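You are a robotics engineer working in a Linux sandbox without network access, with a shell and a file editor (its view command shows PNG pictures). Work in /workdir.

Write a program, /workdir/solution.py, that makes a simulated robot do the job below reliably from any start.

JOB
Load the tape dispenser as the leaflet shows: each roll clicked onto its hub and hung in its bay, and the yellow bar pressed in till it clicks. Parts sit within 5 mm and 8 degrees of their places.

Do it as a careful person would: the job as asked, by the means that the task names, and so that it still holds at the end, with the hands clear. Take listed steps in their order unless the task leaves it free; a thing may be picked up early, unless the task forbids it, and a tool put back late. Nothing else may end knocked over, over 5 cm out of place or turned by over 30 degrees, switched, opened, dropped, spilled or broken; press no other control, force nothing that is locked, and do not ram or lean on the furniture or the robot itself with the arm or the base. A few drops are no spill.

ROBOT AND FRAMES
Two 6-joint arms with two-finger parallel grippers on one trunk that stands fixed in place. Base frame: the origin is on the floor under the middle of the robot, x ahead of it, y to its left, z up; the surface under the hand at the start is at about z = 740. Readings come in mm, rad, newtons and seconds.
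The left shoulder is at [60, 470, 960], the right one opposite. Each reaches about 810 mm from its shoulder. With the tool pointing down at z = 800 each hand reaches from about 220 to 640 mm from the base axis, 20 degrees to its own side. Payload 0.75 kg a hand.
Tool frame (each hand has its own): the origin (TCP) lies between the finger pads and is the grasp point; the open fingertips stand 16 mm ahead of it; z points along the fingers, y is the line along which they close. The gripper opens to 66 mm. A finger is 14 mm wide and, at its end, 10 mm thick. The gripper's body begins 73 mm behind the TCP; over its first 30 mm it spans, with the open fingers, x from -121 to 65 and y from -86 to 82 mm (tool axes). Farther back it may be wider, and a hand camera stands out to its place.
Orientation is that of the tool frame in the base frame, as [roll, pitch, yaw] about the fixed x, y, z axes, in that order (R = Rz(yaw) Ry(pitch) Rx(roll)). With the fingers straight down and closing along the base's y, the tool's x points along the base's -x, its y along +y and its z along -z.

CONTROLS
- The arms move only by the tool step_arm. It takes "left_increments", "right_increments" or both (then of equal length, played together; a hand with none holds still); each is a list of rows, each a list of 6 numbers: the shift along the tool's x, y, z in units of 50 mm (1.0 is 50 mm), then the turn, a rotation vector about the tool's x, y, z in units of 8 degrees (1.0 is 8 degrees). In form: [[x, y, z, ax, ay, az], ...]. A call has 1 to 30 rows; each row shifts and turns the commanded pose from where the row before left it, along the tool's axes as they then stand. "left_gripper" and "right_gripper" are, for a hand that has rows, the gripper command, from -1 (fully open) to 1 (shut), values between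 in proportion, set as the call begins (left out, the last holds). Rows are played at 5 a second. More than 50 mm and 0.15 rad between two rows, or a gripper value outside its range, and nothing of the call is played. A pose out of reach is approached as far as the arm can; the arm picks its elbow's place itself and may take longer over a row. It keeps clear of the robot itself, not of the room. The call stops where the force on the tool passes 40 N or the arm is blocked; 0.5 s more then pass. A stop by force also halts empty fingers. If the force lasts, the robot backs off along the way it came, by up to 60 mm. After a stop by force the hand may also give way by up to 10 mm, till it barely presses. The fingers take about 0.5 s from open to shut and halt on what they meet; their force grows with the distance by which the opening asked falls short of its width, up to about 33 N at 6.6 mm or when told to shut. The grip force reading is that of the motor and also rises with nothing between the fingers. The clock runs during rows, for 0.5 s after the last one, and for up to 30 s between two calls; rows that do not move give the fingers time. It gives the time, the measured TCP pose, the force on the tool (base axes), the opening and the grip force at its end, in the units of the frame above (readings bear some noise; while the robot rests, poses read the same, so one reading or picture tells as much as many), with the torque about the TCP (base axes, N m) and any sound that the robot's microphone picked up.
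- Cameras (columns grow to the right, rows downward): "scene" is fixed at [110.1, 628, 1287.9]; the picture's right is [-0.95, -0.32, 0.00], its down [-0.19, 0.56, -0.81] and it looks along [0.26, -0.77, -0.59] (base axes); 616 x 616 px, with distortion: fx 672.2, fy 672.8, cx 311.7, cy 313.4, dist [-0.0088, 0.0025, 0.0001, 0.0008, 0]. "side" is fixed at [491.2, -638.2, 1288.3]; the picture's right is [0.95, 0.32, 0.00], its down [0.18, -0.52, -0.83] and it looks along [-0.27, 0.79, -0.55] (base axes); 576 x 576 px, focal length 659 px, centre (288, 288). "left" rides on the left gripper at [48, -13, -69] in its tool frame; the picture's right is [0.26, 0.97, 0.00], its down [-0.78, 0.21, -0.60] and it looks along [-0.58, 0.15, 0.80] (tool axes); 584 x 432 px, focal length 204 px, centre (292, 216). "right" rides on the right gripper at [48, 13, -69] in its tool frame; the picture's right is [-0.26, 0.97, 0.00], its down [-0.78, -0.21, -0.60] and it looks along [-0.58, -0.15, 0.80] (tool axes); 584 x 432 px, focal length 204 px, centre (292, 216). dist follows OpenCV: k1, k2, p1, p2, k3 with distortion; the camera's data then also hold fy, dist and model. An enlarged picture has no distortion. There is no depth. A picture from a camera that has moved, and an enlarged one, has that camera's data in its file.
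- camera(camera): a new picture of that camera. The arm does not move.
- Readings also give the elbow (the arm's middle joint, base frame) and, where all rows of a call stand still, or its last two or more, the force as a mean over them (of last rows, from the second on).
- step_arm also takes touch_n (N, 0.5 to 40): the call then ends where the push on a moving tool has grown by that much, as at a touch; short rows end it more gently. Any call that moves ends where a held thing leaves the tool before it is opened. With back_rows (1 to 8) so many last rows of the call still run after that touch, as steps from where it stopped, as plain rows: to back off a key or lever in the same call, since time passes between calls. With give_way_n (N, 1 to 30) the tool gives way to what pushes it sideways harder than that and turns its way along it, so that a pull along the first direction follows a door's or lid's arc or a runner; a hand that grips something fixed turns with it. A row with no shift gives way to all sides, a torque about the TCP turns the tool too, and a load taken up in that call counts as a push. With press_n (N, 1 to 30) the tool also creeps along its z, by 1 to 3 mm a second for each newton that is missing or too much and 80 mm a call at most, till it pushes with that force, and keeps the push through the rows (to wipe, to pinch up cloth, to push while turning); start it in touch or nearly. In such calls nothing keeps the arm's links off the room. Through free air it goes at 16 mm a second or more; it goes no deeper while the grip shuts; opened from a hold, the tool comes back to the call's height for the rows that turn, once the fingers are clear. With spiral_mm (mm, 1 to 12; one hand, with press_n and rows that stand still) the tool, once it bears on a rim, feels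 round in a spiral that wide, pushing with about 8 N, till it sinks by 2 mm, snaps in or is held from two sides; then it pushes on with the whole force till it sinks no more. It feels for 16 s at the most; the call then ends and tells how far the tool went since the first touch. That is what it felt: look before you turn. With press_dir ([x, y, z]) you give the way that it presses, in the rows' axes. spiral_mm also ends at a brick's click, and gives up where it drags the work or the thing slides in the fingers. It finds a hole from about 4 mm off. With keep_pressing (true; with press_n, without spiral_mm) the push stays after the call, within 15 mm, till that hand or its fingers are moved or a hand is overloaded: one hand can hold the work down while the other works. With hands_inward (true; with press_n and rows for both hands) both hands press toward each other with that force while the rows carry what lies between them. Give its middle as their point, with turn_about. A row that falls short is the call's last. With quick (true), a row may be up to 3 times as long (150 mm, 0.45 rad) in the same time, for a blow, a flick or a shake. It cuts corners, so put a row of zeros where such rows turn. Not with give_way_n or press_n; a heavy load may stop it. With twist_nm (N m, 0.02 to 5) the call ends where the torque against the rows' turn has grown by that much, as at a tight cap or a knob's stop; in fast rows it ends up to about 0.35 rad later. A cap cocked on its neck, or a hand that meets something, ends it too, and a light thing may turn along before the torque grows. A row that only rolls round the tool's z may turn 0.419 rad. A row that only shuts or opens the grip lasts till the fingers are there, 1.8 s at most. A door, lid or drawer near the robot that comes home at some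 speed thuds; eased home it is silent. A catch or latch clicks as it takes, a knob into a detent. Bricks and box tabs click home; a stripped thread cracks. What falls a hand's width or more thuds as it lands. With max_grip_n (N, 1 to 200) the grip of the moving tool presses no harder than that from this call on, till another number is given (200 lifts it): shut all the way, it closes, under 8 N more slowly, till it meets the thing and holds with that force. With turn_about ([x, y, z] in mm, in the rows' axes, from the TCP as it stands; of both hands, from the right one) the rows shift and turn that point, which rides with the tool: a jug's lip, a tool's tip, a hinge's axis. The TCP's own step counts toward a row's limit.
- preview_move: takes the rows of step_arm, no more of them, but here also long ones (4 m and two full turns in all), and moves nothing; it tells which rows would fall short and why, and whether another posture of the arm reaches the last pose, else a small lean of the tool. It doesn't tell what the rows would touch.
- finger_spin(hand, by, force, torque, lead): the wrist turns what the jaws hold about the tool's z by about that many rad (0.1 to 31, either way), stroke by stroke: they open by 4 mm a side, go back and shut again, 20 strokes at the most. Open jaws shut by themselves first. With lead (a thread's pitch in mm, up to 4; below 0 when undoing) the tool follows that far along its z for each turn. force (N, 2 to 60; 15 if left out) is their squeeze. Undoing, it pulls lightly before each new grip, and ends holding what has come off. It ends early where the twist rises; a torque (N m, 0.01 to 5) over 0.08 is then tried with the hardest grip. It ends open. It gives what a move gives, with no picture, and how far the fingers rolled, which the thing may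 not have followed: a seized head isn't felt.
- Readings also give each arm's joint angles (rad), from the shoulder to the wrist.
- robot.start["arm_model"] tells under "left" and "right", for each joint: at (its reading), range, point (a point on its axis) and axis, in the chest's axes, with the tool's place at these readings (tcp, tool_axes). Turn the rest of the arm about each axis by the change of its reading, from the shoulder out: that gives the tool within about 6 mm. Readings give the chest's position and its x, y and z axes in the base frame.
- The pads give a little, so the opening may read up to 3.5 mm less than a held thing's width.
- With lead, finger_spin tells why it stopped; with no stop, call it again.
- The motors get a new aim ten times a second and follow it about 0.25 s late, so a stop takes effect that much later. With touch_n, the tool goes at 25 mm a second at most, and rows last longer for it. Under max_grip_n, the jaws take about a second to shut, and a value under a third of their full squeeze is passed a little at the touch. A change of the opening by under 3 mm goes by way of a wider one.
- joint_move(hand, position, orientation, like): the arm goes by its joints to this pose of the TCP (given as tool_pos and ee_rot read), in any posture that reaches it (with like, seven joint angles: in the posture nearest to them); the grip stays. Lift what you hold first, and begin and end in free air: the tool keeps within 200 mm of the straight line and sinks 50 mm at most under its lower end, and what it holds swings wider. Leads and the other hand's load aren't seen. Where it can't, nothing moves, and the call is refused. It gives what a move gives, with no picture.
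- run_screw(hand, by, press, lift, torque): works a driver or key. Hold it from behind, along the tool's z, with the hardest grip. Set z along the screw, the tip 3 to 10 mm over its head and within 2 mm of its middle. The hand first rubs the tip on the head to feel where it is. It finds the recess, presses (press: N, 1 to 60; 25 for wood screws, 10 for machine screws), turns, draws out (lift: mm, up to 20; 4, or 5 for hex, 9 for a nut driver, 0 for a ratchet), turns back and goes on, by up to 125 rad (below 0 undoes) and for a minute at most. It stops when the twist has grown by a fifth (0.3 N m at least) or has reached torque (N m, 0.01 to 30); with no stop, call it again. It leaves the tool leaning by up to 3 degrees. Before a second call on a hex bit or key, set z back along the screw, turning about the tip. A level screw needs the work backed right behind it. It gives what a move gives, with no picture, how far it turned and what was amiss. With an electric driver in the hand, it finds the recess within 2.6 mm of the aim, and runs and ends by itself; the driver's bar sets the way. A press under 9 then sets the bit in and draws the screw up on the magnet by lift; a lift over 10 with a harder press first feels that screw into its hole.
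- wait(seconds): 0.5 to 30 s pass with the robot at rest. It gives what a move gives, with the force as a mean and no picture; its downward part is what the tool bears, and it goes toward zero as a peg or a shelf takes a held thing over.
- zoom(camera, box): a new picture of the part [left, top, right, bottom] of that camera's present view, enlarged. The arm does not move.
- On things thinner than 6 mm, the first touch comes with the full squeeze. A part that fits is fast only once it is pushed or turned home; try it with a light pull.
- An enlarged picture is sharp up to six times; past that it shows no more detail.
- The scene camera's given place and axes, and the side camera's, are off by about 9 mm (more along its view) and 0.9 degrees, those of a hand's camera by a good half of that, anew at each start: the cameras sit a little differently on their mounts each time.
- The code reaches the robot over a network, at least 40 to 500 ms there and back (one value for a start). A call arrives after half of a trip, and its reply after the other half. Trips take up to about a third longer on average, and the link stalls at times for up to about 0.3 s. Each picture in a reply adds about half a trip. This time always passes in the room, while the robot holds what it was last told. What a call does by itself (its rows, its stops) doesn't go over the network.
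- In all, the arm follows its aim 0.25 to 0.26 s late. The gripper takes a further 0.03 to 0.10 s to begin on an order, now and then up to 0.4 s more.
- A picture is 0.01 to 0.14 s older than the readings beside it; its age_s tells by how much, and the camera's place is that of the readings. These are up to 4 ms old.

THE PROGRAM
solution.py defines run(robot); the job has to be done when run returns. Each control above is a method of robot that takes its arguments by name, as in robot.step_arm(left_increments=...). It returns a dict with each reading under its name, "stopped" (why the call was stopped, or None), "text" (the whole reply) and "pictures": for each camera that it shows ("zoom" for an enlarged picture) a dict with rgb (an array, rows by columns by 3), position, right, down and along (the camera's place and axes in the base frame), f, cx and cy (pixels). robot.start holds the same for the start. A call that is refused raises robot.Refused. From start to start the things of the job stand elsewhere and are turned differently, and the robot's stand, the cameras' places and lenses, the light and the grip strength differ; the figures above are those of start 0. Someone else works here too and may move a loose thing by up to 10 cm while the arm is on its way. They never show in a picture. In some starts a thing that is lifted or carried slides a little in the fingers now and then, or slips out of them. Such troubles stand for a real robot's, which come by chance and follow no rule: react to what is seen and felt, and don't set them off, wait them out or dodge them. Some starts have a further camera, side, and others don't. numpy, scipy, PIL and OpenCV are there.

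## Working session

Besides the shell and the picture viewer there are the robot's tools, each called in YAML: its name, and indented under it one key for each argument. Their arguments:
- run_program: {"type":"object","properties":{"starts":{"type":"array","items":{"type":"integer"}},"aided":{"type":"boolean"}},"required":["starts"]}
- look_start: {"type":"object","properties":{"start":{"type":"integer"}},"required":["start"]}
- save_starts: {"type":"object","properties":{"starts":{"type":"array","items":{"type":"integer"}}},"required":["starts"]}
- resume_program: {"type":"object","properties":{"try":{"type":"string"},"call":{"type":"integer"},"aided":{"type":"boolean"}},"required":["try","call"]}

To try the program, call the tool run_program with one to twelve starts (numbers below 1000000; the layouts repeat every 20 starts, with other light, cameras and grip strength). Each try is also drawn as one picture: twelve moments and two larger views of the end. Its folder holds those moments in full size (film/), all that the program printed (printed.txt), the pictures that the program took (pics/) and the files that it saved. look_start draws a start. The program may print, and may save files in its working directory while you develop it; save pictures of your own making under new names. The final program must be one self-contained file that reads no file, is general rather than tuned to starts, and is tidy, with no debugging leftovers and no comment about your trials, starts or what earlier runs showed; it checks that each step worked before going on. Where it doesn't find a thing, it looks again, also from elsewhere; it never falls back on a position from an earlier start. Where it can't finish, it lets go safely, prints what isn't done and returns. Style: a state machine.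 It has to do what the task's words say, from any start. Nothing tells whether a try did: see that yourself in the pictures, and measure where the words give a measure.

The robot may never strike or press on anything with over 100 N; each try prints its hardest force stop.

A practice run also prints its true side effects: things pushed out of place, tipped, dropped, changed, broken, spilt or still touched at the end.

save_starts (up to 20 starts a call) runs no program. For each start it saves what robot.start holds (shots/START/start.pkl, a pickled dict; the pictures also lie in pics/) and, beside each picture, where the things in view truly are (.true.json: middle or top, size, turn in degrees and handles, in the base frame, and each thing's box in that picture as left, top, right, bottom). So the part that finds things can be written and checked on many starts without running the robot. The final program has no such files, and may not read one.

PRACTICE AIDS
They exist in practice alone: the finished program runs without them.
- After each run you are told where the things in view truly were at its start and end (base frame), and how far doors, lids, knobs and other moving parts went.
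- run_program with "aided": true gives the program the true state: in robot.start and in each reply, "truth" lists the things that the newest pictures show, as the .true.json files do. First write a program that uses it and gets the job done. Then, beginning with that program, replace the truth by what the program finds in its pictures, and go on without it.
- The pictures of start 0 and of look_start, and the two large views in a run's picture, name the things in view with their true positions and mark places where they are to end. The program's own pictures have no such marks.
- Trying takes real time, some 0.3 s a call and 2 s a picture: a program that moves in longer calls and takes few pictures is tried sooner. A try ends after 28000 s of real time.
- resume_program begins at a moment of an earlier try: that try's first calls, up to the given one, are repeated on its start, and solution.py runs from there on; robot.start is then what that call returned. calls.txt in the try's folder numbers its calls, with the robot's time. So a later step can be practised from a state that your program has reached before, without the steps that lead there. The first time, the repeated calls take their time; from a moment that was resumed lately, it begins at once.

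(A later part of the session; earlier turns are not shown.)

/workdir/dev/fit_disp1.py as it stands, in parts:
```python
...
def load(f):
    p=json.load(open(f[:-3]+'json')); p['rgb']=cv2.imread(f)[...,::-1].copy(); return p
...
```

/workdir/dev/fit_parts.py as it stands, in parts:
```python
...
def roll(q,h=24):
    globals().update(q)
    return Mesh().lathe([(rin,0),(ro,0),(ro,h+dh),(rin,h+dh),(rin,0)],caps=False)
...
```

View /tmp/z.png

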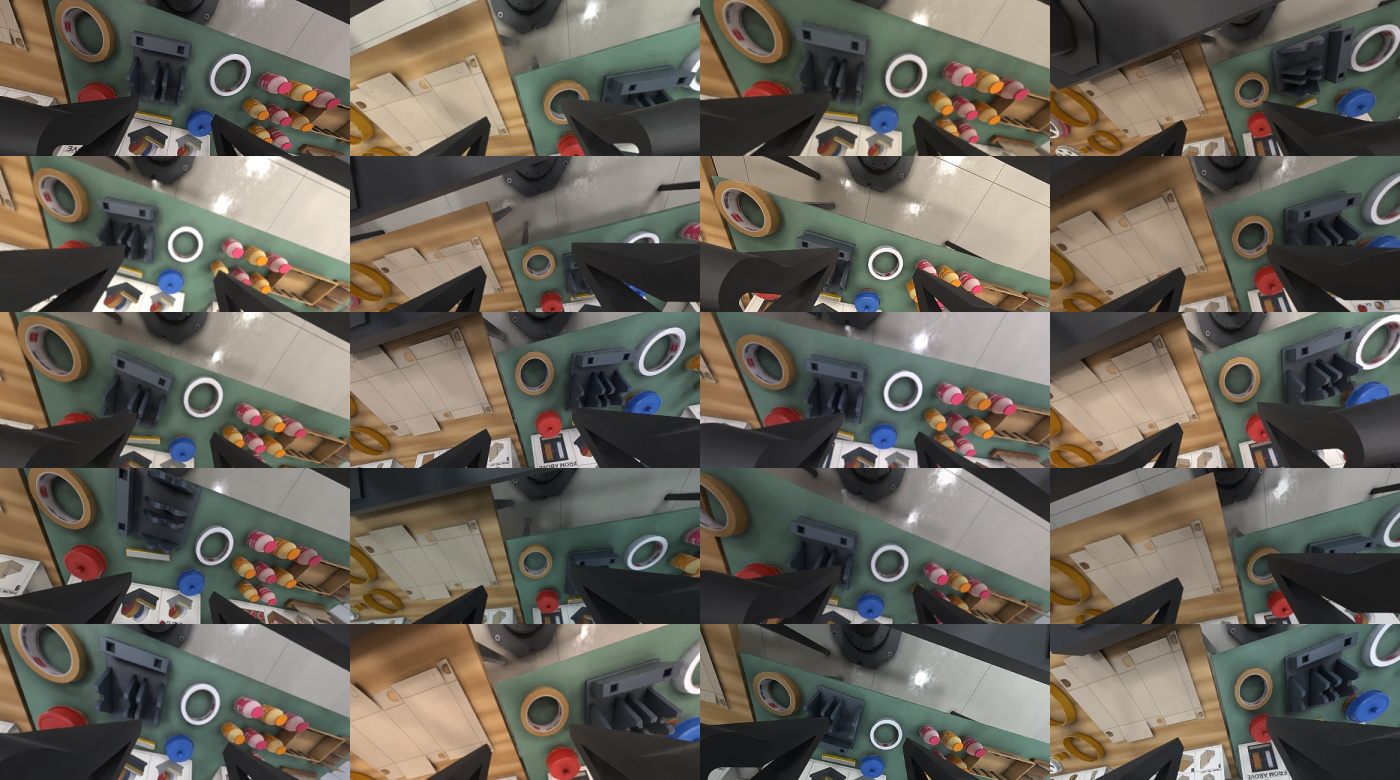

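```bash
cd /workdir; python dev/an3.py runs/005_start0 2>&1 | grep -E "sag_base|^G"; cat > /tmp/a.py <<'E'
import cv2,json,numpy as np
import matplotlib
E
python /tmp/a.py; cat > /tmp/a.py <<'E'
import cv2,json,numpy as np
np.set_printoptions(precision=2,suppress=True,linewidth=200)
D={}; M=[]
for s in range(20):
    for h in('left','right'):
        im=cv2.GaussianBlur(cv2.imread(f'shots/{s}/pics/000_{h}.png')[...,::-1].astype(np.float32),(0,0),1)
        l=np.log(im+8); a=l[...,0]-l[...,1]; b=l[...,2]-l[...,1]
        mat=(a+b<-.25)&(a<-.08)&(b<-.02)&(l[...,1]>3.7)
        m=np.median(l[mat],0); M.append(np.r_[m[0]-m[1],m[2]-m[1],m.mean(),mat.mean()])
        l=l-m; F=np.dstack([l[...,0]-l[...,1],l[...,2]-l[...,1],l.mean(2)])
        D.setdefault('mat',[]).append(F[mat][::30])
        for t in json.load(open(f'shots/{s}/pics/000_{h}.true.json'))['things']:
            if 'snack' in t['name'] or t['name']=='leaflet': continue
            x0,y0,x1,y1=np.clip(t['box'],0,None); k=~mat[y0:y1,x0:x1]
            D.setdefault(t['name'],[]).append(F[y0:y1,x0:x1][k])
M=np.array(M); print(M.mean(0),M.std(0),M.min(0),M.max(0))
for n,v in D.items():
    v=np.vstack(v).astype(np.float32); v=v[::max(1,len(v)//20000)]
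    _,lab,c=cv2.kmeans(v*np.float32([1,1,.4]),5,None,(3,30,.001),3,cv2.KMEANS_PP_CENTERS); lab=lab.ravel()
    print(n)
    for k in np.argsort(-np.bincount(lab)): print('   ',round((lab==k).mean(),2),v[lab==k].mean(0),v[lab==k].std(0))
E
python /tmp/a.py
```

```text
sag_base rms [0.22 0.25 0.38 0.45 0.4  0.25] off [-0.06  1.12 -0.84  1.27 -1.17 -0.5 ] sag [ 0.01 -0.05 -0.48 -0.17] cam [-2.61  2.5  -8.69] [ 0.17  0.76 -0.36] base [-1.27  0.51  9.12] [-0.79 -0.43  0.4 ] [0. 0. 0. 0. 0. 0.]
G [  0.   -10.28  -4.51  -0.13  -0.05   0.  ] [0.   1.21 0.13 0.3  0.14 0.03]
sag_base rms [0.44 0.25 0.41 0.57 0.45 0.27] off [ 0.37 -0.52  0.9  -1.88  0.7  -1.54] sag [-0.    0.21  0.52  0.07] cam [-2.59 -2.95  1.69] [-0.2   0.68 -0.37] base [ 0.64  0.68 -7.13] [-0.47  0.34  0.1 ] [0. 0. 0. 0. 0. 0.]
G [ 0.   -9.92 -4.52 -0.05 -0.1  -0.  ] [0.   1.27 0.09 0.33 0.12 0.03]Traceback (most recent call last):
  File "/tmp/a.py", line 2, in <module>
    import matplotlib
ModuleNotFoundError: No module named 'matplotlib'
Traceback (most recent call last):
  File "/tmp/a.py", line 14, in <module>
    x0,y0,x1,y1=np.clip(t['box'],0,None); k=~mat[y0:y1,x0:x1]
                        ~^^^^^^^
KeyError: 'box'
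```

```bash
cd /workdir; sed -i "s/if 'snack' in t\['name'\] or/if 'box' not in t or 'snack' in t['name'] or/" /tmp/a.py; python /tmp/a.py 2>&1 | head -70
```

```text
[-0.19 -0.12  4.59  0.1 ] [0.04 0.04 0.15 0.03] [-0.29 -0.2   4.24  0.05] [-0.09 -0.05  5.03  0.2 ]
mat
    0.36 [-0.  0.  0.] [0.02 0.01 0.04]
    0.3 [-0.    0.    0.13] [0.02 0.01 0.05]
    0.21 [ 0.01 -0.   -0.14] [0.02 0.02 0.05]
    0.1 [ 0.02 -0.   -0.33] [0.03 0.02 0.06]
    0.03 [ 0.04 -0.01 -0.6 ] [0.04 0.03 0.11]
tape dispenser
    0.32 [ 0.1   0.2  -0.58] [0.04 0.04 0.14]
    0.31 [ 0.1   0.16 -0.13] [0.04 0.07 0.16]
    0.22 [ 0.08  0.23 -1.11] [0.04 0.04 0.21]
    0.11 [ 0.23  0.07 -0.71] [0.08 0.14 0.18]
    0.04 [-0.34  0.48 -0.7 ] [0.08 0.16 0.39]
narrow hub
    0.5 [-0.24  0.65 -0.  ] [0.04 0.03 0.12]
    0.17 [-0.38  0.72 -0.4 ] [0.07 0.03 0.14]
    0.13 [-0.05  0.45 -0.13] [0.08 0.09 0.23]
    0.12 [0.11 0.15 0.21] [0.09 0.08 0.35]
    0.08 [ 0.28  0.04 -0.65] [0.14 0.16 0.26]
wide hub
    0.41 [ 1.15  0.05 -0.21] [0.08 0.03 0.14]
    0.2 [ 0.25  0.06 -0.58] [0.09 0.06 0.18]
    0.18 [ 1.38 -0.04 -0.61] [0.08 0.03 0.14]
    0.13 [ 0.74  0.01 -0.34] [0.13 0.08 0.24]
    0.07 [0.31 0.02 0.15] [0.12 0.08 0.29]
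double-sided tape roll
    0.35 [0.2  0.14 0.77] [0.02 0.02 0.09]
    0.23 [ 0.17  0.14 -0.05] [0.06 0.04 0.14]
    0.21 [ 0.06  0.05 -0.25] [0.04 0.04 0.23]
    0.19 [0.19 0.13 0.32] [0.05 0.03 0.12]
    0.03 [ 0.57  0.16 -0.24] [0.15 0.03 0.18]
kraft tape roll
    0.36 [ 0.43 -0.24  0.09] [0.04 0.05 0.14]
    0.25 [0.3  0.06 0.08] [0.11 0.07 0.22]
    0.25 [ 0.11  0.   -0.44] [0.07 0.05 0.28]
    0.11 [ 0.41 -0.27 -0.49] [0.08 0.08 0.21]
    0.02 [-0.3   0.25 -0.48] [0.12 0.05 0.34]
tape rest bar
    0.44 [0.21 0.08 0.44] [0.02 0.05 0.15]
    0.16 [ 0.15  0.01 -0.27] [0.06 0.12 0.23]
    0.16 [ 0.31 -0.48 -0.13] [0.05 0.11 0.27]
    0.12 [ 0.39 -0.87 -0.13] [0.02 0.15 0.18]
    0.12 [ 0.3  -0.2   0.36] [0.04 0.09 0.17]
strawberry drink
    0.35 [0.42 0.12 0.37] [0.07 0.05 0.22]
    0.25 [ 0.18  0.03 -0.25] [0.11 0.06 0.25]
    0.19 [1.14 0.41 0.05] [0.09 0.06 0.21]
    0.17 [ 0.76  0.2  -0.  ] [0.11 0.08 0.2 ]
    0.04 [ 0.56 -0.5  -0.14] [0.1  0.29 0.36]
mango drink
    0.37 [ 0.39 -0.24  0.22] [0.07 0.09 0.23]
    0.25 [ 0.19 -0.05 -0.37] [0.1  0.1  0.26]
    0.19 [ 0.57 -0.46 -0.1 ] [0.07 0.12 0.23]
    0.15 [ 0.67 -0.92 -0.07] [0.05 0.14 0.24]
    0.04 [1.01 0.29 0.11] [0.18 0.16 0.2 ]
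```

```bash
mkdir -p /workdir/src; cd /workdir; cat > src/10_geometry.py <<'E'
"""Load the tape dispenser: press the bar in, click each roll onto its hub and hang it in its bay.

The hand cameras fit known shapes to their pictures. A Kalman filter turns these fits into the
places of the parts and the errors of the arms, and a state machine (class Job) does the work.
Lengths are in mm and angles in rad. A pose is a 4 x 4 matrix; a twist is a shift and a rotation vector.
"""
import itertools
import math

import cv2
import numpy as np

TABLE = 740.0
UP = np.array([0.0, 0.0, 1.0])
DOWN = np.diag([-1.0, 1.0, -1.0, 1.0])


# ---------------------------------------------------------------- poses

def move(x=0.0, y=0.0, z=0.0):
    pose = np.eye(4)
    pose[:3, 3] = x, y, z
    return pose


def turn(axis, angle):
    i, j = (axis + 1) % 3, (axis + 2) % 3
    pose = np.eye(4)
    pose[i, i] = pose[j, j] = math.cos(angle)
    pose[j, i] = math.sin(angle)
    pose[i, j] = -pose[j, i]
    return pose


def inv(pose):
    back = np.eye(4)
    back[:3, :3] = pose[:3, :3].T
    back[:3, 3] = -pose[:3, 3] @ pose[:3, :3]
    return back


def carry(pose, points):
    return np.asarray(points, float) @ pose[:3, :3].T + pose[:3, 3]


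def from_twist(twist):
    pose = move(*twist[:3])
    pose[:3, :3] = cv2.Rodrigues(np.array(twist[3:], float))[0]
    return pose


def to_twist(pose):
    spin = np.array([pose[2, 1] - pose[1, 2], pose[0, 2] - pose[2, 0], pose[1, 0] - pose[0, 1]]) / 2
    sine = math.sqrt(spin @ spin)
    angle = math.atan2(sine, (pose[0, 0] + pose[1, 1] + pose[2, 2] - 1) / 2)
    return np.concatenate([pose[:3, 3], spin * (angle / sine if sine > 1e-12 else 1.0)])


def from_angles(position, angles):
    return move(*position) @ turn(2, angles[2]) @ turn(1, angles[1]) @ turn(0, angles[0])


def to_angles(pose):
    return [math.atan2(pose[2, 1], pose[2, 2]), math.atan2(-pose[2, 0], math.hypot(pose[0, 0], pose[1, 0])),
            math.atan2(pose[1, 0], pose[0, 0])]


def norm(vectors):
    return np.sqrt((np.asarray(vectors, float) ** 2).sum(-1))


def angle_between(a, b):
    return math.atan2(norm(np.cross(a, b)), np.dot(a, b))


def aligned(pose, axis, direction):
    """The pose, turned about its origin by the least that lays one of its axes along a direction."""
    spin = np.cross(pose[:3, axis], direction)
    spin *= angle_between(pose[:3, axis], direction) / max(norm(spin), 1e-12)
    return pose @ from_twist([0, 0, 0, *(spin @ pose[:3, :3])])


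def degrees(*angles):
    return [math.radians(angle) for angle in angles]


E
cat > src/20_shapes.py <<'E'
# ---------------------------------------------------------------- shapes

# Colours as (log red/green, log blue/green, log brightness) relative to the mat: mean and spread.
SLATE = (0.10, 0.19, -0.45), (0.07, 0.09, 0.7)
BLUE = (-0.27, 0.66, -0.1), (0.25, 0.22, 0.8)
RED = (1.2, 0.02, -0.3), (0.4, 0.15, 0.8)
WHITE = (0.2, 0.14, 0.7), (0.08, 0.08, 0.42)
KRAFT = (0.43, -0.25, 0.0), (0.1, 0.13, 0.7)
YELLOW = (0.37, -0.8, -0.1), (0.13, 0.42, 0.8)
BLACK = (0.19, 0.12, -1.3), (0.12, 0.12, 0.75)

POST_TOP, POST_Y, PEG_X, PEG_LENGTH = 63.5, -64.0, 40.0, 10.0
WALL_TOP, SEAT_Y, SEAT_Z = 90.0, 18.0, 72.0
STAND_TOP, FLANGE_LOW, FLANGE_HIGH = 25.0, 15.0, 16.0
BORE, AXLE = 38.0, 6.0
BAR_HEIGHT, BAR_WIDTH = 26.0, 18.0
FINGERTIP, PAD_X = 16.0, 3.3


def loft(rings, caps=True):
    """Corners and faces of the solid that joins a row of rings, each running counter-clockwise."""
    n, count = len(rings[0]), len(rings)
    faces = [[r * n + i, r * n + (i + 1) % n, (r + 1) * n + (i + 1) % n, (r + 1) * n + i]
             for r in range(count - 1) for i in range(n)]
    if caps:
        faces += [list(range(n))[::-1], list(range((count - 1) * n, count * n))]
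    return [corner for ring in rings for corner in ring], faces


def lathe(profile, caps=True):
    angles = np.arange(48) * math.pi / 24
    return loft([[(r * math.cos(a), r * math.sin(a), z) for a in angles] for r, z in profile], caps)


def rectangle(x0, x1, y0, y1, z):
    return [(x0, y0, z), (x1, y0, z), (x1, y1, z), (x0, y1, z)]


def rounded_box(x, y, z0, z1, r):
    def ring(inset, z):
        return [(sx * (x - r) + (r - inset) * math.cos(a + k * math.pi / 2),
                 sy * (y - r) + (r - inset) * math.sin(a + k * math.pi / 2), z)
                for k, (sx, sy) in enumerate([(1, 1), (-1, 1), (-1, -1), (1, -1)]) for a in degrees(0, 30, 60, 90)]
    arc = [(0.98 * r * (1 - math.sin(a)), r * (1 - math.cos(a))) for a in degrees(0, 22.5, 45, 67.5, 90)]
    return loft([ring(inset, z0 + rise) for inset, rise in arc] + [ring(inset, z1 - rise) for inset, rise in arc[::-1]])


class Shape:
    """A mesh with the edges that a camera can see, and boxes and tubes that bound it."""

    def __init__(self, solids, colours=(), marks=(), boxes=(), tubes=()):
        self.colours, self.boxes, self.tubes = tuple(colours), list(boxes), list(tubes)
        corners, faces = [], []
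        for solid_corners, solid_faces in solids:
            faces += [[i + len(corners) for i in face] for face in solid_faces]
            corners += solid_corners
        beside, triangles, normals = {}, [], []
        for face in faces:
            ring = np.array([corners[i] for i in face], float)
            normal = np.cross(ring, np.roll(ring, -1, 0)).sum(0)
            normal /= norm(normal) + 1e-12
            for pair in zip(face, face[1:] + face[:1]):
                beside.setdefault(tuple(sorted(pair)), []).append(normal)
            triangles += [(face[0], b, c) for b, c in zip(face[1:], face[2:])]
            normals += [normal] * (len(face) - 2)
        for mark in marks:
            for i in range(len(mark)):
                beside[len(corners) + i, len(corners) + (i + 1) % len(mark)] = [UP]
            corners += mark
        self.corners, self.triangles, self.normals = np.array(corners, float), np.array(triangles), np.array(normals)
        self.edges = np.array(list(beside))
        self.sides = np.array([(pair[0], pair[-1]) for pair in beside.values()])
        self.sharp = np.array([len(pair) == 1 or pair[0] @ pair[1] < 0.9 for pair in beside.values()])
        self.middle = (self.corners.min(0) + self.corners.max(0)) / 2
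        self.radius = norm(self.corners - self.middle).max()

    def hides(self, pose, points):
        """Which of these points, in a camera's frame, lie behind the shape at this pose."""
        corners, normals = carry(pose, self.corners), self.normals @ pose[:3, :3].T
        offsets = (normals * corners[self.triangles[:, 0]]).sum(1)
        front = offsets < 0
        a, b, c = corners[self.triangles[front].T]
        s0, s1, s2 = (points @ np.cross(u, v).T < 0 for u, v in ((a, b), (b, c), (c, a)))
        winding = (s0 & s1 & s2).astype(np.int8) - ~(s0 | s1 | s2)
        return (winding * (points @ normals[front].T - offsets[front] < -0.7)).sum(1) > 0

    def distance(self, points):
        """Signed distance of points, in the shape's frame, from its boxes and tubes."""
        gaps = [np.maximum(low - points, points - high) for low, high in np.array(self.boxes, float)]
        r, z = norm(points[:, :2]), points[:, 2]
        gaps += [np.stack([np.maximum(r0 - r, r - r1), np.maximum(z0 - z, z - z1)], 1) for r0, r1, z0, z1 in self.tubes]
        return np.min([norm(np.maximum(gap, 0)) + np.minimum(gap.max(1), 0) for gap in gaps], 0)


def dispenser_shape():
    """Origin under the base; the bar's post lies toward -y and the bays side by side along x."""
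    half = [(50, 16), (22, WALL_TOP), (13.5, WALL_TOP), (6.6, 79), (6.6, 69), (3, 66)]
    wall = [(SEAT_Y + y, z) for y, z in half] + [(SEAT_Y - y, z) for y, z in half[::-1]]
    solids = [rounded_box(66, 80, 0, 16, 4.7), loft([rectangle(-58, 58, -75, -53, z) for z in (16, POST_TOP)])]
    boxes = [((-66, -80, 0), (66, 80, 16)), ((-58, -75, 0), (58, -53, POST_TOP))]
    for x in (-55.75, -17.25, 5.25, 55.75):
        solids.append(loft([[(x + side, y, z) for y, z in wall] for side in (-4, 4)]))
    for y, z in ((23, WALL_TOP), (31, 75), (40, 55), (48, 33)):
        boxes.append(((-60, SEAT_Y - y, 0), (60, SEAT_Y + y, z)))
    sockets = [rectangle(x - 6.8, x + 6.8, POST_Y - 6.8, POST_Y + 6.8, POST_TOP) for x in (-PEG_X, PEG_X)]
    return Shape(solids, [SLATE], sockets, boxes)


def bar_shape():
    """Origin between the feet of the pegs, x along the bar."""
    pegs = [loft([rectangle(x - 5, x + 5, -5, 5, z) for z in (0, PEG_LENGTH)]) for x in (-PEG_X, PEG_X)]
    return Shape([rounded_box(58, BAR_WIDTH / 2, PEG_LENGTH, BAR_HEIGHT, 2)] + pegs, [YELLOW],
                 [rectangle(-55.4, 55.4, -7, 7, BAR_HEIGHT)], [((-58, -9, 0), (58, 9, BAR_HEIGHT))])


def roll_shape(radius, width, colour):
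    ring = lathe([(BORE, 0), (radius, 0), (radius, width), (BORE, width), (BORE, 0)], caps=False)
    return Shape([ring], [colour], tubes=[(BORE, radius, 0, width)])


def hub_shape(width, colours, radius=None):
    """Origin at the axle's end on the flange side; with a radius, the hub bears its roll."""
    top = FLANGE_HIGH + width
    outside = [(42.5, FLANGE_LOW), (42.5, FLANGE_HIGH), (37.4, FLANGE_HIGH)]
    if radius:
        outside[2:] = [(radius, FLANGE_HIGH), (radius, top), (BORE, top), (BORE, top - 3)]
    profile = [(AXLE, 0), (AXLE, FLANGE_LOW), *outside, (37.4, top - 3), (34, top + 1), (31, top + 1), (31, top - 1),
               (AXLE, top - 1), (AXLE, top + 14.5), (AXLE - 0.5, top + 15.5), (AXLE - 1.5, top + 16)]
    tubes = [(-99, radius or 42.5, FLANGE_LOW, top + 1), (-99, AXLE, 0, top + 16)]
    return Shape([lathe(profile)], colours, tubes=tubes)


def fingers_shape(opening):
    """The blades of the two fingers in the tool frame; only their outlines count."""
    rings = [[(-17.1, 4.1, -28), (17.7, 2.5, -28), (16.5, 21.6, -28), (-17.1, 18, -28)],
             rectangle(-1.8, 8.3, 0, 0.5, FINGERTIP)]
    shape = Shape([loft([[(x, side * (opening / 2 + y), z) for x, y, z in ring[::side]] for ring in rings])
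                   for side in (1, -1)], [BLACK])
    keep = shape.corners[shape.edges, 2].max(1) > 0
    shape.edges, shape.sides, shape.sharp = shape.edges[keep], shape.sides[keep], np.zeros(keep.sum(), bool)
    return shape


def hand_shape(opening):
    """A little more than the fingers and the gripper's body: all that may be in the way of a view."""
    levels = [(-75, -26, 22, 25), (-56, -30, 27, 24), (-44, -31, 30, 23), (-34, -26, 29, 22), (-26, -20, 19, 21),
              (17, -3, 9.5, 2)]
    solids = [loft([[(x, side * (opening / 2 + y), z) for x, y, z in rectangle(x0, x1, -0.8, thick, z)[::side]]
                    for z, x0, x1, thick in levels]) for side in (1, -1)]
    solids.append(loft([rectangle(-35, 30, -88, 88, z) for z in (-140, -71)]))
    solids.append(loft([rectangle(-123, -30, -28, 28, z) for z in (-140, -71)]))
    return Shape(solids)


E
cat > src/30_vision.py <<'E'
# ---------------------------------------------------------------- fitting shapes to pictures

NOISE = np.random.default_rng(0).normal(size=(3000, 6))


class View:
    """One picture, with the maps of colour and of edges that the fits read."""

    def __init__(self, picture, mat=None):
        self.f, self.centre = picture['f'], np.array([picture['cx'], picture['cy']]) - 0.5
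        self.rgb = cv2.GaussianBlur(np.asarray(picture['rgb'], np.float32), (0, 0), 0.7)
        self.size = np.array(self.rgb.shape[1::-1])
        red, green, blue = cv2.split(np.log(self.rgb + 8))
        self.colour = np.dstack([red - green, blue - green, (red + green + blue) / 3])
        is_mat = (red + blue - 2 * green < -0.25) & (red - green < -0.08) & (blue - green < -0.02) & (green > 3.7)
        self.mat = mat if mat is not None else np.array([-0.19, -0.12, 4.6])
        if mat is None and is_mat.mean() > 0.01:
            self.mat = np.median(self.colour[is_mat], 0)
        self.maps = {}

    def project(self, points):
        return points[..., :2] / np.maximum(points[..., 2:], 1.0) * self.f + self.centre

    def likeness(self, colours):
        """For each pixel, how well it matches one of these colours, from 0 to 1."""
        if colours not in self.maps:
            misfit = np.min([norm((self.colour - self.mat - mean) / spread) for mean, spread in colours], 0)
            self.maps[colours] = (1 / (1 + (misfit / 1.3) ** 6)).astype(np.float32)
        return self.maps[colours]

    def ridges(self, blur):
        """For eight directions, how clearly an edge runs across that direction near each pixel."""
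        if blur not in self.maps:
            smooth = cv2.GaussianBlur(self.rgb, (0, 0), 1.0)
            smooth_x, smooth_y = (cv2.Sobel(smooth, -1, *order) / 8 for order in ((1, 0), (0, 1)))
            xx, xy, yy = ((a * b).sum(2) / (smooth.mean(2) + 30) ** 2
                          for a, b in ((smooth_x, smooth_x), (smooth_x, smooth_y), (smooth_y, smooth_y)))
            layers = []
            for k in range(8):
                c, s = math.cos(k * math.pi / 8), math.sin(k * math.pi / 8)
                across = np.maximum(c * c * xx + 2 * c * s * xy + s * s * yy, 0)
                layer = across / (xx + yy + 0.05 ** 2)
                layers.append(cv2.GaussianBlur(layer ** 3, (0, 0), blur))
            self.maps[blur] = np.array(layers)
        return self.maps[blur]

    def nearest_edges(self, pixels, normals, reach):
        """How far along its normal each pixel is from an edge, and how sure that is."""
        steps = np.arange(-3 * reach - 3, 3 * reach + 3.1, 0.5)
        along = normals[:, ::-1] * [-1, 1]
        lines = (pixels[:, None] + steps[:, None] * normals[:, None]).astype(np.float32)
        profile = np.mean([cv2.remap(self.rgb, lines + np.float32(k * along[:, None]), None, cv2.INTER_LINEAR,
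                                     borderMode=cv2.BORDER_REPLICATE) for k in (-1.5, 0, 1.5)], 0)
        slope = norm(profile[:, 2:] - profile[:, :-2])
        before, here, after = slope[:, :-2], slope[:, 1:-1], slope[:, 2:]
        offset = steps[2:-2] + np.clip(0.25 * (after - before) / np.maximum(2 * here - after - before, 1e-6), -0.25, 0.25)
        contrast = (here / (profile[:, 2:-2].mean(2) + 30)) ** 2
        weight = ((here >= before) & (here > after)) * contrast / (contrast + 0.09 ** 2)
        weight *= np.exp(-0.5 * (offset / reach) ** 2) * (0.2 + here / (here.max(1, keepdims=True) + 1e-9))
        total = weight.sum(1)
        return (weight * offset).sum(1) / (total + 1e-9), total / (total + 0.15)


class Outline:
    """Points on the visible edges of a shape, at a pose in the camera's frame."""

    def __init__(self, view, shape, pose, blockers, count):
        self.view, self.shape = view, shape
        start, end = shape.corners[shape.edges.T]
        front = ((shape.sides * (start - inv(pose)[:3, 3])[:, None]).sum(2) < 0).T
        depth = np.minimum(carry(pose, start)[:, 2], carry(pose, end)[:, 2])
        shown = ((front[0] != front[1]) | (front[0] & shape.sharp)) & (depth > 5)
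        start, way = start[shown], (end - start)[shown]
        lengths = norm(view.project(carry(pose, start + way)) - view.project(carry(pose, start))).clip(1e-6, 600)
        ends = np.cumsum(lengths)
        marks = np.arange(1.5, lengths.sum(), max(3.0, lengths.sum() / count))
        edge = np.searchsorted(ends, marks)
        points, way = start[edge] + way[edge] * (1 - (ends[edge] - marks) / lengths[edge])[:, None], way[edge]
        seen = carry(pose, points)
        own = ~shape.hides(pose, seen)
        pixels = view.project(seen)
        free = own & (pixels > 3).all(1) & (pixels < view.size - 4).all(1)
        for other, other_pose in blockers:
            free[free] = ~other.hides(other_pose, seen[free])
        self.points, self.way, self.share = points[free], way[free], free.sum() / max(own.sum(), 1)
        self.pixels, self.normals, self.slopes = self.linearise(pose)
        self.beside = [side * 2.5 * self.normals for side in (1, -1)]
        rays = [np.c_[(self.pixels + step - view.centre) / view.f, np.ones(len(step))] for step in self.beside]
        self.inside = [shape.hides(pose, 3000 * ray) for ray in rays]

    def linearise(self, pose):
        """Pixels, edge normals, and how a twist of the shape moves each pixel along its normal."""
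        seen = carry(pose, self.points)
        pixels = self.view.project(seen)
        along = self.view.project(carry(pose, self.points + 1e-3 * self.way)) - pixels
        normals = along[:, ::-1] * [-1, 1] / (norm(along)[:, None] + 1e-12)
        pull = np.c_[normals * self.view.f, -(normals * (pixels - self.view.centre)).sum(1)] / seen[:, 2:] @ pose[:3, :3]
        return pixels, normals, np.c_[pull, np.cross(self.points, pull)]

    def scores(self, pose, twists, blur):
        """How well edges and colours agree with the picture after each of these twists."""
        view = self.view
        spin = twists[:, None, 3:]
        swing = np.cross(spin, self.points)
        pixels = view.project(carry(pose, self.points + twists[:, None, :3] + swing + np.cross(spin, swing) / 2))

        def index(at):
            at = np.clip(np.rint(at), 0, view.size - 1).astype(int)
            return at[..., 1], at[..., 0]
        direction = np.rint(np.arctan2(self.normals[:, 1], self.normals[:, 0]) * 8 / math.pi).astype(int) % 8
        edges = view.ridges(blur)[(direction, *index(pixels))].mean(1)
        likeness = cv2.GaussianBlur(view.likeness(self.shape.colours), (0, 0), blur / 2)
        found, inside = np.hstack([likeness[index(pixels + step)] for step in self.beside]), np.hstack(self.inside)
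        return edges, (found @ inside) / max(inside.sum(), 1) - (found @ ~inside) / max((~inside).sum(), 1)


class Fit:
    """A shape's pose in the camera's frame, refined from a guess, with its covariance and quality."""

    def __init__(self, view, shape, pose, expected, covariance, blockers):
        self.pose, self.quality, self.share = pose, 0.0, 0.0
        prior = np.linalg.inv(covariance)
        for reaches in ((3, 3, 2), (2, 1.5, 1.2), (1, 1, 1)):
            outline = Outline(view, shape, self.pose, blockers, 900)
            if len(outline.points) < 20:
                return
            for reach in reaches:
                pixels, normals, slopes = outline.linearise(self.pose)
                offsets, weights = view.nearest_edges(pixels, normals, reach)
                weighted = slopes.T * weights / (1.2 * reach) ** 2
                information, pull = weighted @ slopes, weighted @ offsets
                step = np.linalg.solve(information + prior, pull + prior @ to_twist(inv(self.pose) @ expected))
                self.pose = self.pose @ from_twist(step)
        self.covariance = np.linalg.inv(information + np.diag([1e-4] * 3 + [1.0] * 3))
        self.measured = self.covariance @ (pull - information @ step)
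        self.share, self.edge = outline.share, weights.mean()
        self.colour = outline.scores(self.pose, np.zeros((1, 6)), 1.0)[1][0]
        self.quality = self.edge + 0.3 * self.colour


def likely_poses(view, shape, pose, covariance, blockers, tries, keep):
    """The best distinct poses among random draws round a pose, each with its score."""
    outline = Outline(view, shape, pose, blockers, 300)
    if len(outline.points) < 15:
        return []
    root = np.linalg.cholesky(covariance)
    spread = math.sqrt(((outline.slopes @ root) ** 2).sum(1).mean())
    blur = 1.0 if spread < 4 else 2.0 if spread < 12 else 4.0
    twists = NOISE[:tries] * np.linspace(0, 1, tries)[:, None] ** 0.2 * 1.5 @ root.T
    edges, colours = outline.scores(pose, twists, blur)
    scores, best = edges + 0.5 * colours, []
    for _ in range(keep):
        top = twists[scores.argmax()]
        scores[norm((twists - top) @ outline.slopes.T) < 1.5 * blur * math.sqrt(len(outline.points))] = -9
        for size in (0.3, 0.15, 0.08):
            near = top + np.vstack([np.zeros(6), NOISE[:tries // 15] @ root.T * size])
            edges, colours = outline.scores(pose, near, max(1.0, blur / 2))
            top = near[(edges + 0.5 * colours).argmax()]
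        best.append(((edges + 0.5 * colours).max(), pose @ from_twist(top)))
    return best


def best_fit(view, shape, expected, covariance, blockers):
    guesses = [expected] + [pose for _, pose in likely_poses(view, shape, expected, covariance, blockers, 1500, 3)]
    return max((Fit(view, shape, pose, expected, covariance, blockers) for pose in guesses), key=lambda fit: fit.quality)


def colour_peaks(view, camera, shape, rest, yaws, count):
    """Places on the table whose colours look like the shape lying in its resting pose."""
    cell, corner = 3.0, np.array([190.0, -450.0])
    corners = carry(rest, shape.corners)
    x, y = np.meshgrid(corner[0] + cell * np.arange(170), corner[1] + cell * np.arange(320))
    level = TABLE + 0.7 * corners[:, 2].max() + 0.3 * corners[:, 2].min() if len(shape.boxes) < 2 else TABLE + 30
    pixels = view.project(carry(inv(camera), np.dstack([x, y, np.full(x.shape, level)])))
    plan = cv2.remap(view.likeness(shape.colours), pixels.astype(np.float32), None, cv2.INTER_LINEAR)
    half, layers = int(shape.radius / cell) + 8, []
    for yaw in yaws:
        inside = np.zeros((2 * half + 1,) * 2, np.uint8)
        for triangle in (carry(turn(2, yaw), corners)[shape.triangles, :2] / cell + half).round().astype(np.int32):
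            cv2.fillConvexPoly(inside, triangle, 1)
        around = cv2.dilate(inside, np.ones((13, 13), np.uint8)) - cv2.dilate(inside, np.ones((5, 5), np.uint8))
        layers.append(cv2.filter2D(plan, -1, np.float32(inside / inside.sum() - around / around.sum())))
    response, peaks = np.max(layers, 0), []
    for _ in range(count):
        peak = np.unravel_index(response.argmax(), response.shape)
        if response[peak] > max(0.03, 0.3 * np.max(layers)):
            peaks.append(move(x[peak], y[peak], TABLE) @ turn(2, yaws[np.argmax(layers, 0)[peak]]) @ rest)
        response[np.hypot(x - x[peak], y - y[peak]) < 0.7 * shape.radius] = -1
    return peaks


E
cat > /tmp/t1.py <<'E'
import sys,time,pickle,json,glob
exec(''.join(open(f).read() for f in sorted(glob.glob('/workdir/src/[123]0*.py'))))
np.set_printoptions(precision=2,suppress=True,linewidth=200)
def campose(p):
    T=move(*p['position']); u,_,v=np.linalg.svd(np.array([p['right'],p['down'],p['along']]).T); T[:3,:3]=u@v; return T
F=fingers_shape(65.8); ims=[]
for s in range(20):
    d=pickle.load(open(f'/workdir/shots/{s}/start.pkl','rb'))
    for h in('left','right'):
        p=d['pictures'][h]; v=View(p); X=from_angles(d[h+'_tool_pos'],d[h+'_ee_rot']); Z=inv(campose(p))@X
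        t=time.time(); f=best_fit(v,F,Z,np.diag([4.5]*3+[.008]*3)**2,[])
        print(s,h,round(f.edge,2),round(f.colour,2),to_twist(inv(Z)@f.pose)*[1,1,1,57,57,57],np.sqrt(np.diag(f.covariance))*[1,1,1,57,57,57],round(time.time()-t,2))
E
python /tmp/t1.py
```

```text
0 left 0.87 0.82 [-2.11  2.82  9.13  0.24 -0.16 -0.32] [0.13 0.12 0.33 0.37 0.24 0.25] 0.59
0 right 0.86 0.63 [-0.4   1.37 -5.39 -0.03  0.17  0.49] [0.09 0.11 0.23 0.29 0.18 0.22] 0.52
1 left 0.86 0.61 [ 7.41 -0.61 -9.29  0.1   0.49  0.3 ] [0.07 0.08 0.19 0.24 0.14 0.15] 0.55
1 right 0.83 0.58 [-5.5  -2.75 10.85  0.26 -0.45 -0.31] [0.14 0.13 0.36 0.4  0.27 0.27] 0.51
2 left 0.83 0.67 [ 3.95 -1.96 -3.94 -0.34  0.11  0.51] [0.09 0.1  0.23 0.29 0.17 0.18] 0.61
2 right 0.85 0.59 [ 5.54 -0.18  1.75  0.09  0.34  0.11] [0.09 0.09 0.26 0.3  0.19 0.17] 0.6
3 left 0.83 0.78 [-0.15 -3.8   0.34  0.28 -0.07 -0.03] [0.1  0.12 0.26 0.32 0.2  0.22] 0.62
3 right 0.87 0.66 [-3.07 -2.96  0.77 -0.61  0.11  0.15] [0.13 0.12 0.3  0.34 0.21 0.26] 0.63
4 left 0.85 0.68 [ 5.04 -4.09 -8.22 -0.26  0.29 -0.12] [0.07 0.09 0.19 0.25 0.15 0.15] 0.65
4 right 0.86 0.61 [ 4.63  0.82  2.81  0.04  0.15 -0.2 ] [0.09 0.1  0.26 0.31 0.19 0.17] 0.63
5 left 0.84 0.77 [ 8.05 -2.51 -4.83  0.    0.07 -0.04] [0.07 0.09 0.21 0.27 0.15 0.15] 0.62
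5 right 0.85 0.73 [ 6.77  2.52 -2.92  0.15 -0.03  0.29] [0.07 0.09 0.22 0.28 0.16 0.15] 0.59
6 left 0.85 0.66 [ 0.52  1.31  8.1  -0.12 -0.45 -0.35] [0.11 0.11 0.31 0.34 0.23 0.2 ] 0.55
6 right 0.83 -0.01 [-2.56  5.16 -7.18  0.   -0.13 -0.45] [0.09 0.12 0.22 0.3  0.18 0.23] 0.53
7 left 0.84 0.74 [ 3.53  1.09  1.22 -0.04  0.04 -0.15] [0.1  0.1  0.27 0.31 0.19 0.19] 0.67
7 right 0.85 0.62 [ 5.48  0.07 -0.35  0.12 -0.43 -0.14] [0.08 0.09 0.24 0.29 0.18 0.16] 0.67
8 left 0.82 0.69 [-5.98  2.32  4.26 -0.3  -0.    0.12] [0.13 0.13 0.31 0.38 0.24 0.3 ] 0.74
8 right 0.83 0.56 [ 0.21  0.64 -1.02  0.06 -0.04  1.01] [0.11 0.11 0.28 0.35 0.19 0.23] 0.65
9 left 0.86 0.8 [ 1.9   3.85 -3.82  0.06  0.06 -0.34] [0.1  0.1  0.25 0.3  0.18 0.2 ] 0.57
9 right 0.86 0.73 [ 0.19  3.21 -1.56  0.32 -0.18 -0.06] [0.09 0.11 0.24 0.31 0.19 0.21] 0.55
10 left 0.83 0.68 [-4.16  6.62  6.71  0.03  0.17  0.  ] [0.15 0.13 0.35 0.38 0.25 0.29] 0.55
10 right 0.86 0.69 [-4.93  1.26  6.3  -0.3  -0.09  0.06] [0.13 0.13 0.31 0.37 0.24 0.27] 0.54
11 left 0.85 0.7 [ 5.21  4.41  0.16 -0.1   0.03 -0.22] [0.1  0.09 0.27 0.3  0.19 0.18] 0.58
11 right 0.82 0.63 [ 3.09 -5.51  6.94 -0.09  0.25  0.01] [0.11 0.12 0.32 0.38 0.22 0.22] 0.57
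12 left 0.88 0.81 [-5.36 -1.16 -1.12  0.34  0.4  -0.02] [0.12 0.13 0.27 0.34 0.22 0.29] 0.6
12 right 0.87 0.56 [ 7.14 -1.37  1.06 -0.13 -0.24 -0.12] [0.08 0.09 0.25 0.28 0.17 0.15] 0.68
13 left 0.83 0.71 [ 0.43 -0.46 -1.92  0.1  -0.3   0.17] [0.1  0.11 0.26 0.32 0.19 0.21] 0.61
13 right 0.84 0.67 [ 1.32  1.17 -3.05 -0.16 -0.23  0.53] [0.09 0.1  0.24 0.29 0.18 0.2 ] 0.61
14 left 0.82 0.64 [-2.88  4.33  7.67  0.18  0.18 -0.09] [0.14 0.13 0.34 0.4  0.25 0.28] 0.65
14 right 0.88 0.68 [-2.37 -0.12  0.84 -0.06 -0.29 -0.15] [0.11 0.11 0.27 0.33 0.21 0.24] 0.69
15 left 0.86 0.8 [-0.6   2.28 -1.65  0.21 -0.14  0.15] [0.11 0.11 0.26 0.32 0.2  0.23] 0.72
15 right 0.87 0.68 [ 8.05  0.11 -3.11 -0.1  -0.12 -0.28] [0.08 0.08 0.23 0.27 0.16 0.14] 0.7
16 left 0.83 0.71 [ 3.34  7.3  -4.23 -0.39  0.26  0.54] [0.1  0.09 0.25 0.29 0.18 0.19] 0.62
16 right 0.87 0.63 [-2.44  3.52 -1.5  -0.02 -0.25 -0.4 ] [0.1  0.12 0.25 0.32 0.2  0.23] 0.7
17 left 0.86 0.74 [ 2.41 -3.47 -2.21 -0.06 -0.23  0.  ] [0.09 0.1  0.24 0.3  0.18 0.2 ] 0.68
17 right 0.84 0.65 [-2.96  1.75 -0.67 -0.28 -0.28 -0.09] [0.11 0.12 0.26 0.33 0.21 0.25] 0.65
18 left 0.84 0.82 [-1.85 -6.78  7.42  0.22 -0.18  0.55] [0.11 0.12 0.31 0.37 0.22 0.24] 0.62
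18 right 0.88 0.64 [  0.55   2.28 -10.78  -0.12  -0.31   0.01] [0.08 0.1  0.2  0.26 0.15 0.19] 0.63
19 left 0.85 0.78 [-7.42 -0.58  4.39  0.4   0.66  0.12] [0.13 0.14 0.31 0.38 0.24 0.31] 0.69
19 right 0.88 0.74 [ 3.9  -0.98 -2.76 -0.49  0.04  0.42] [0.09 0.09 0.24 0.28 0.17 0.17] 0.63
```

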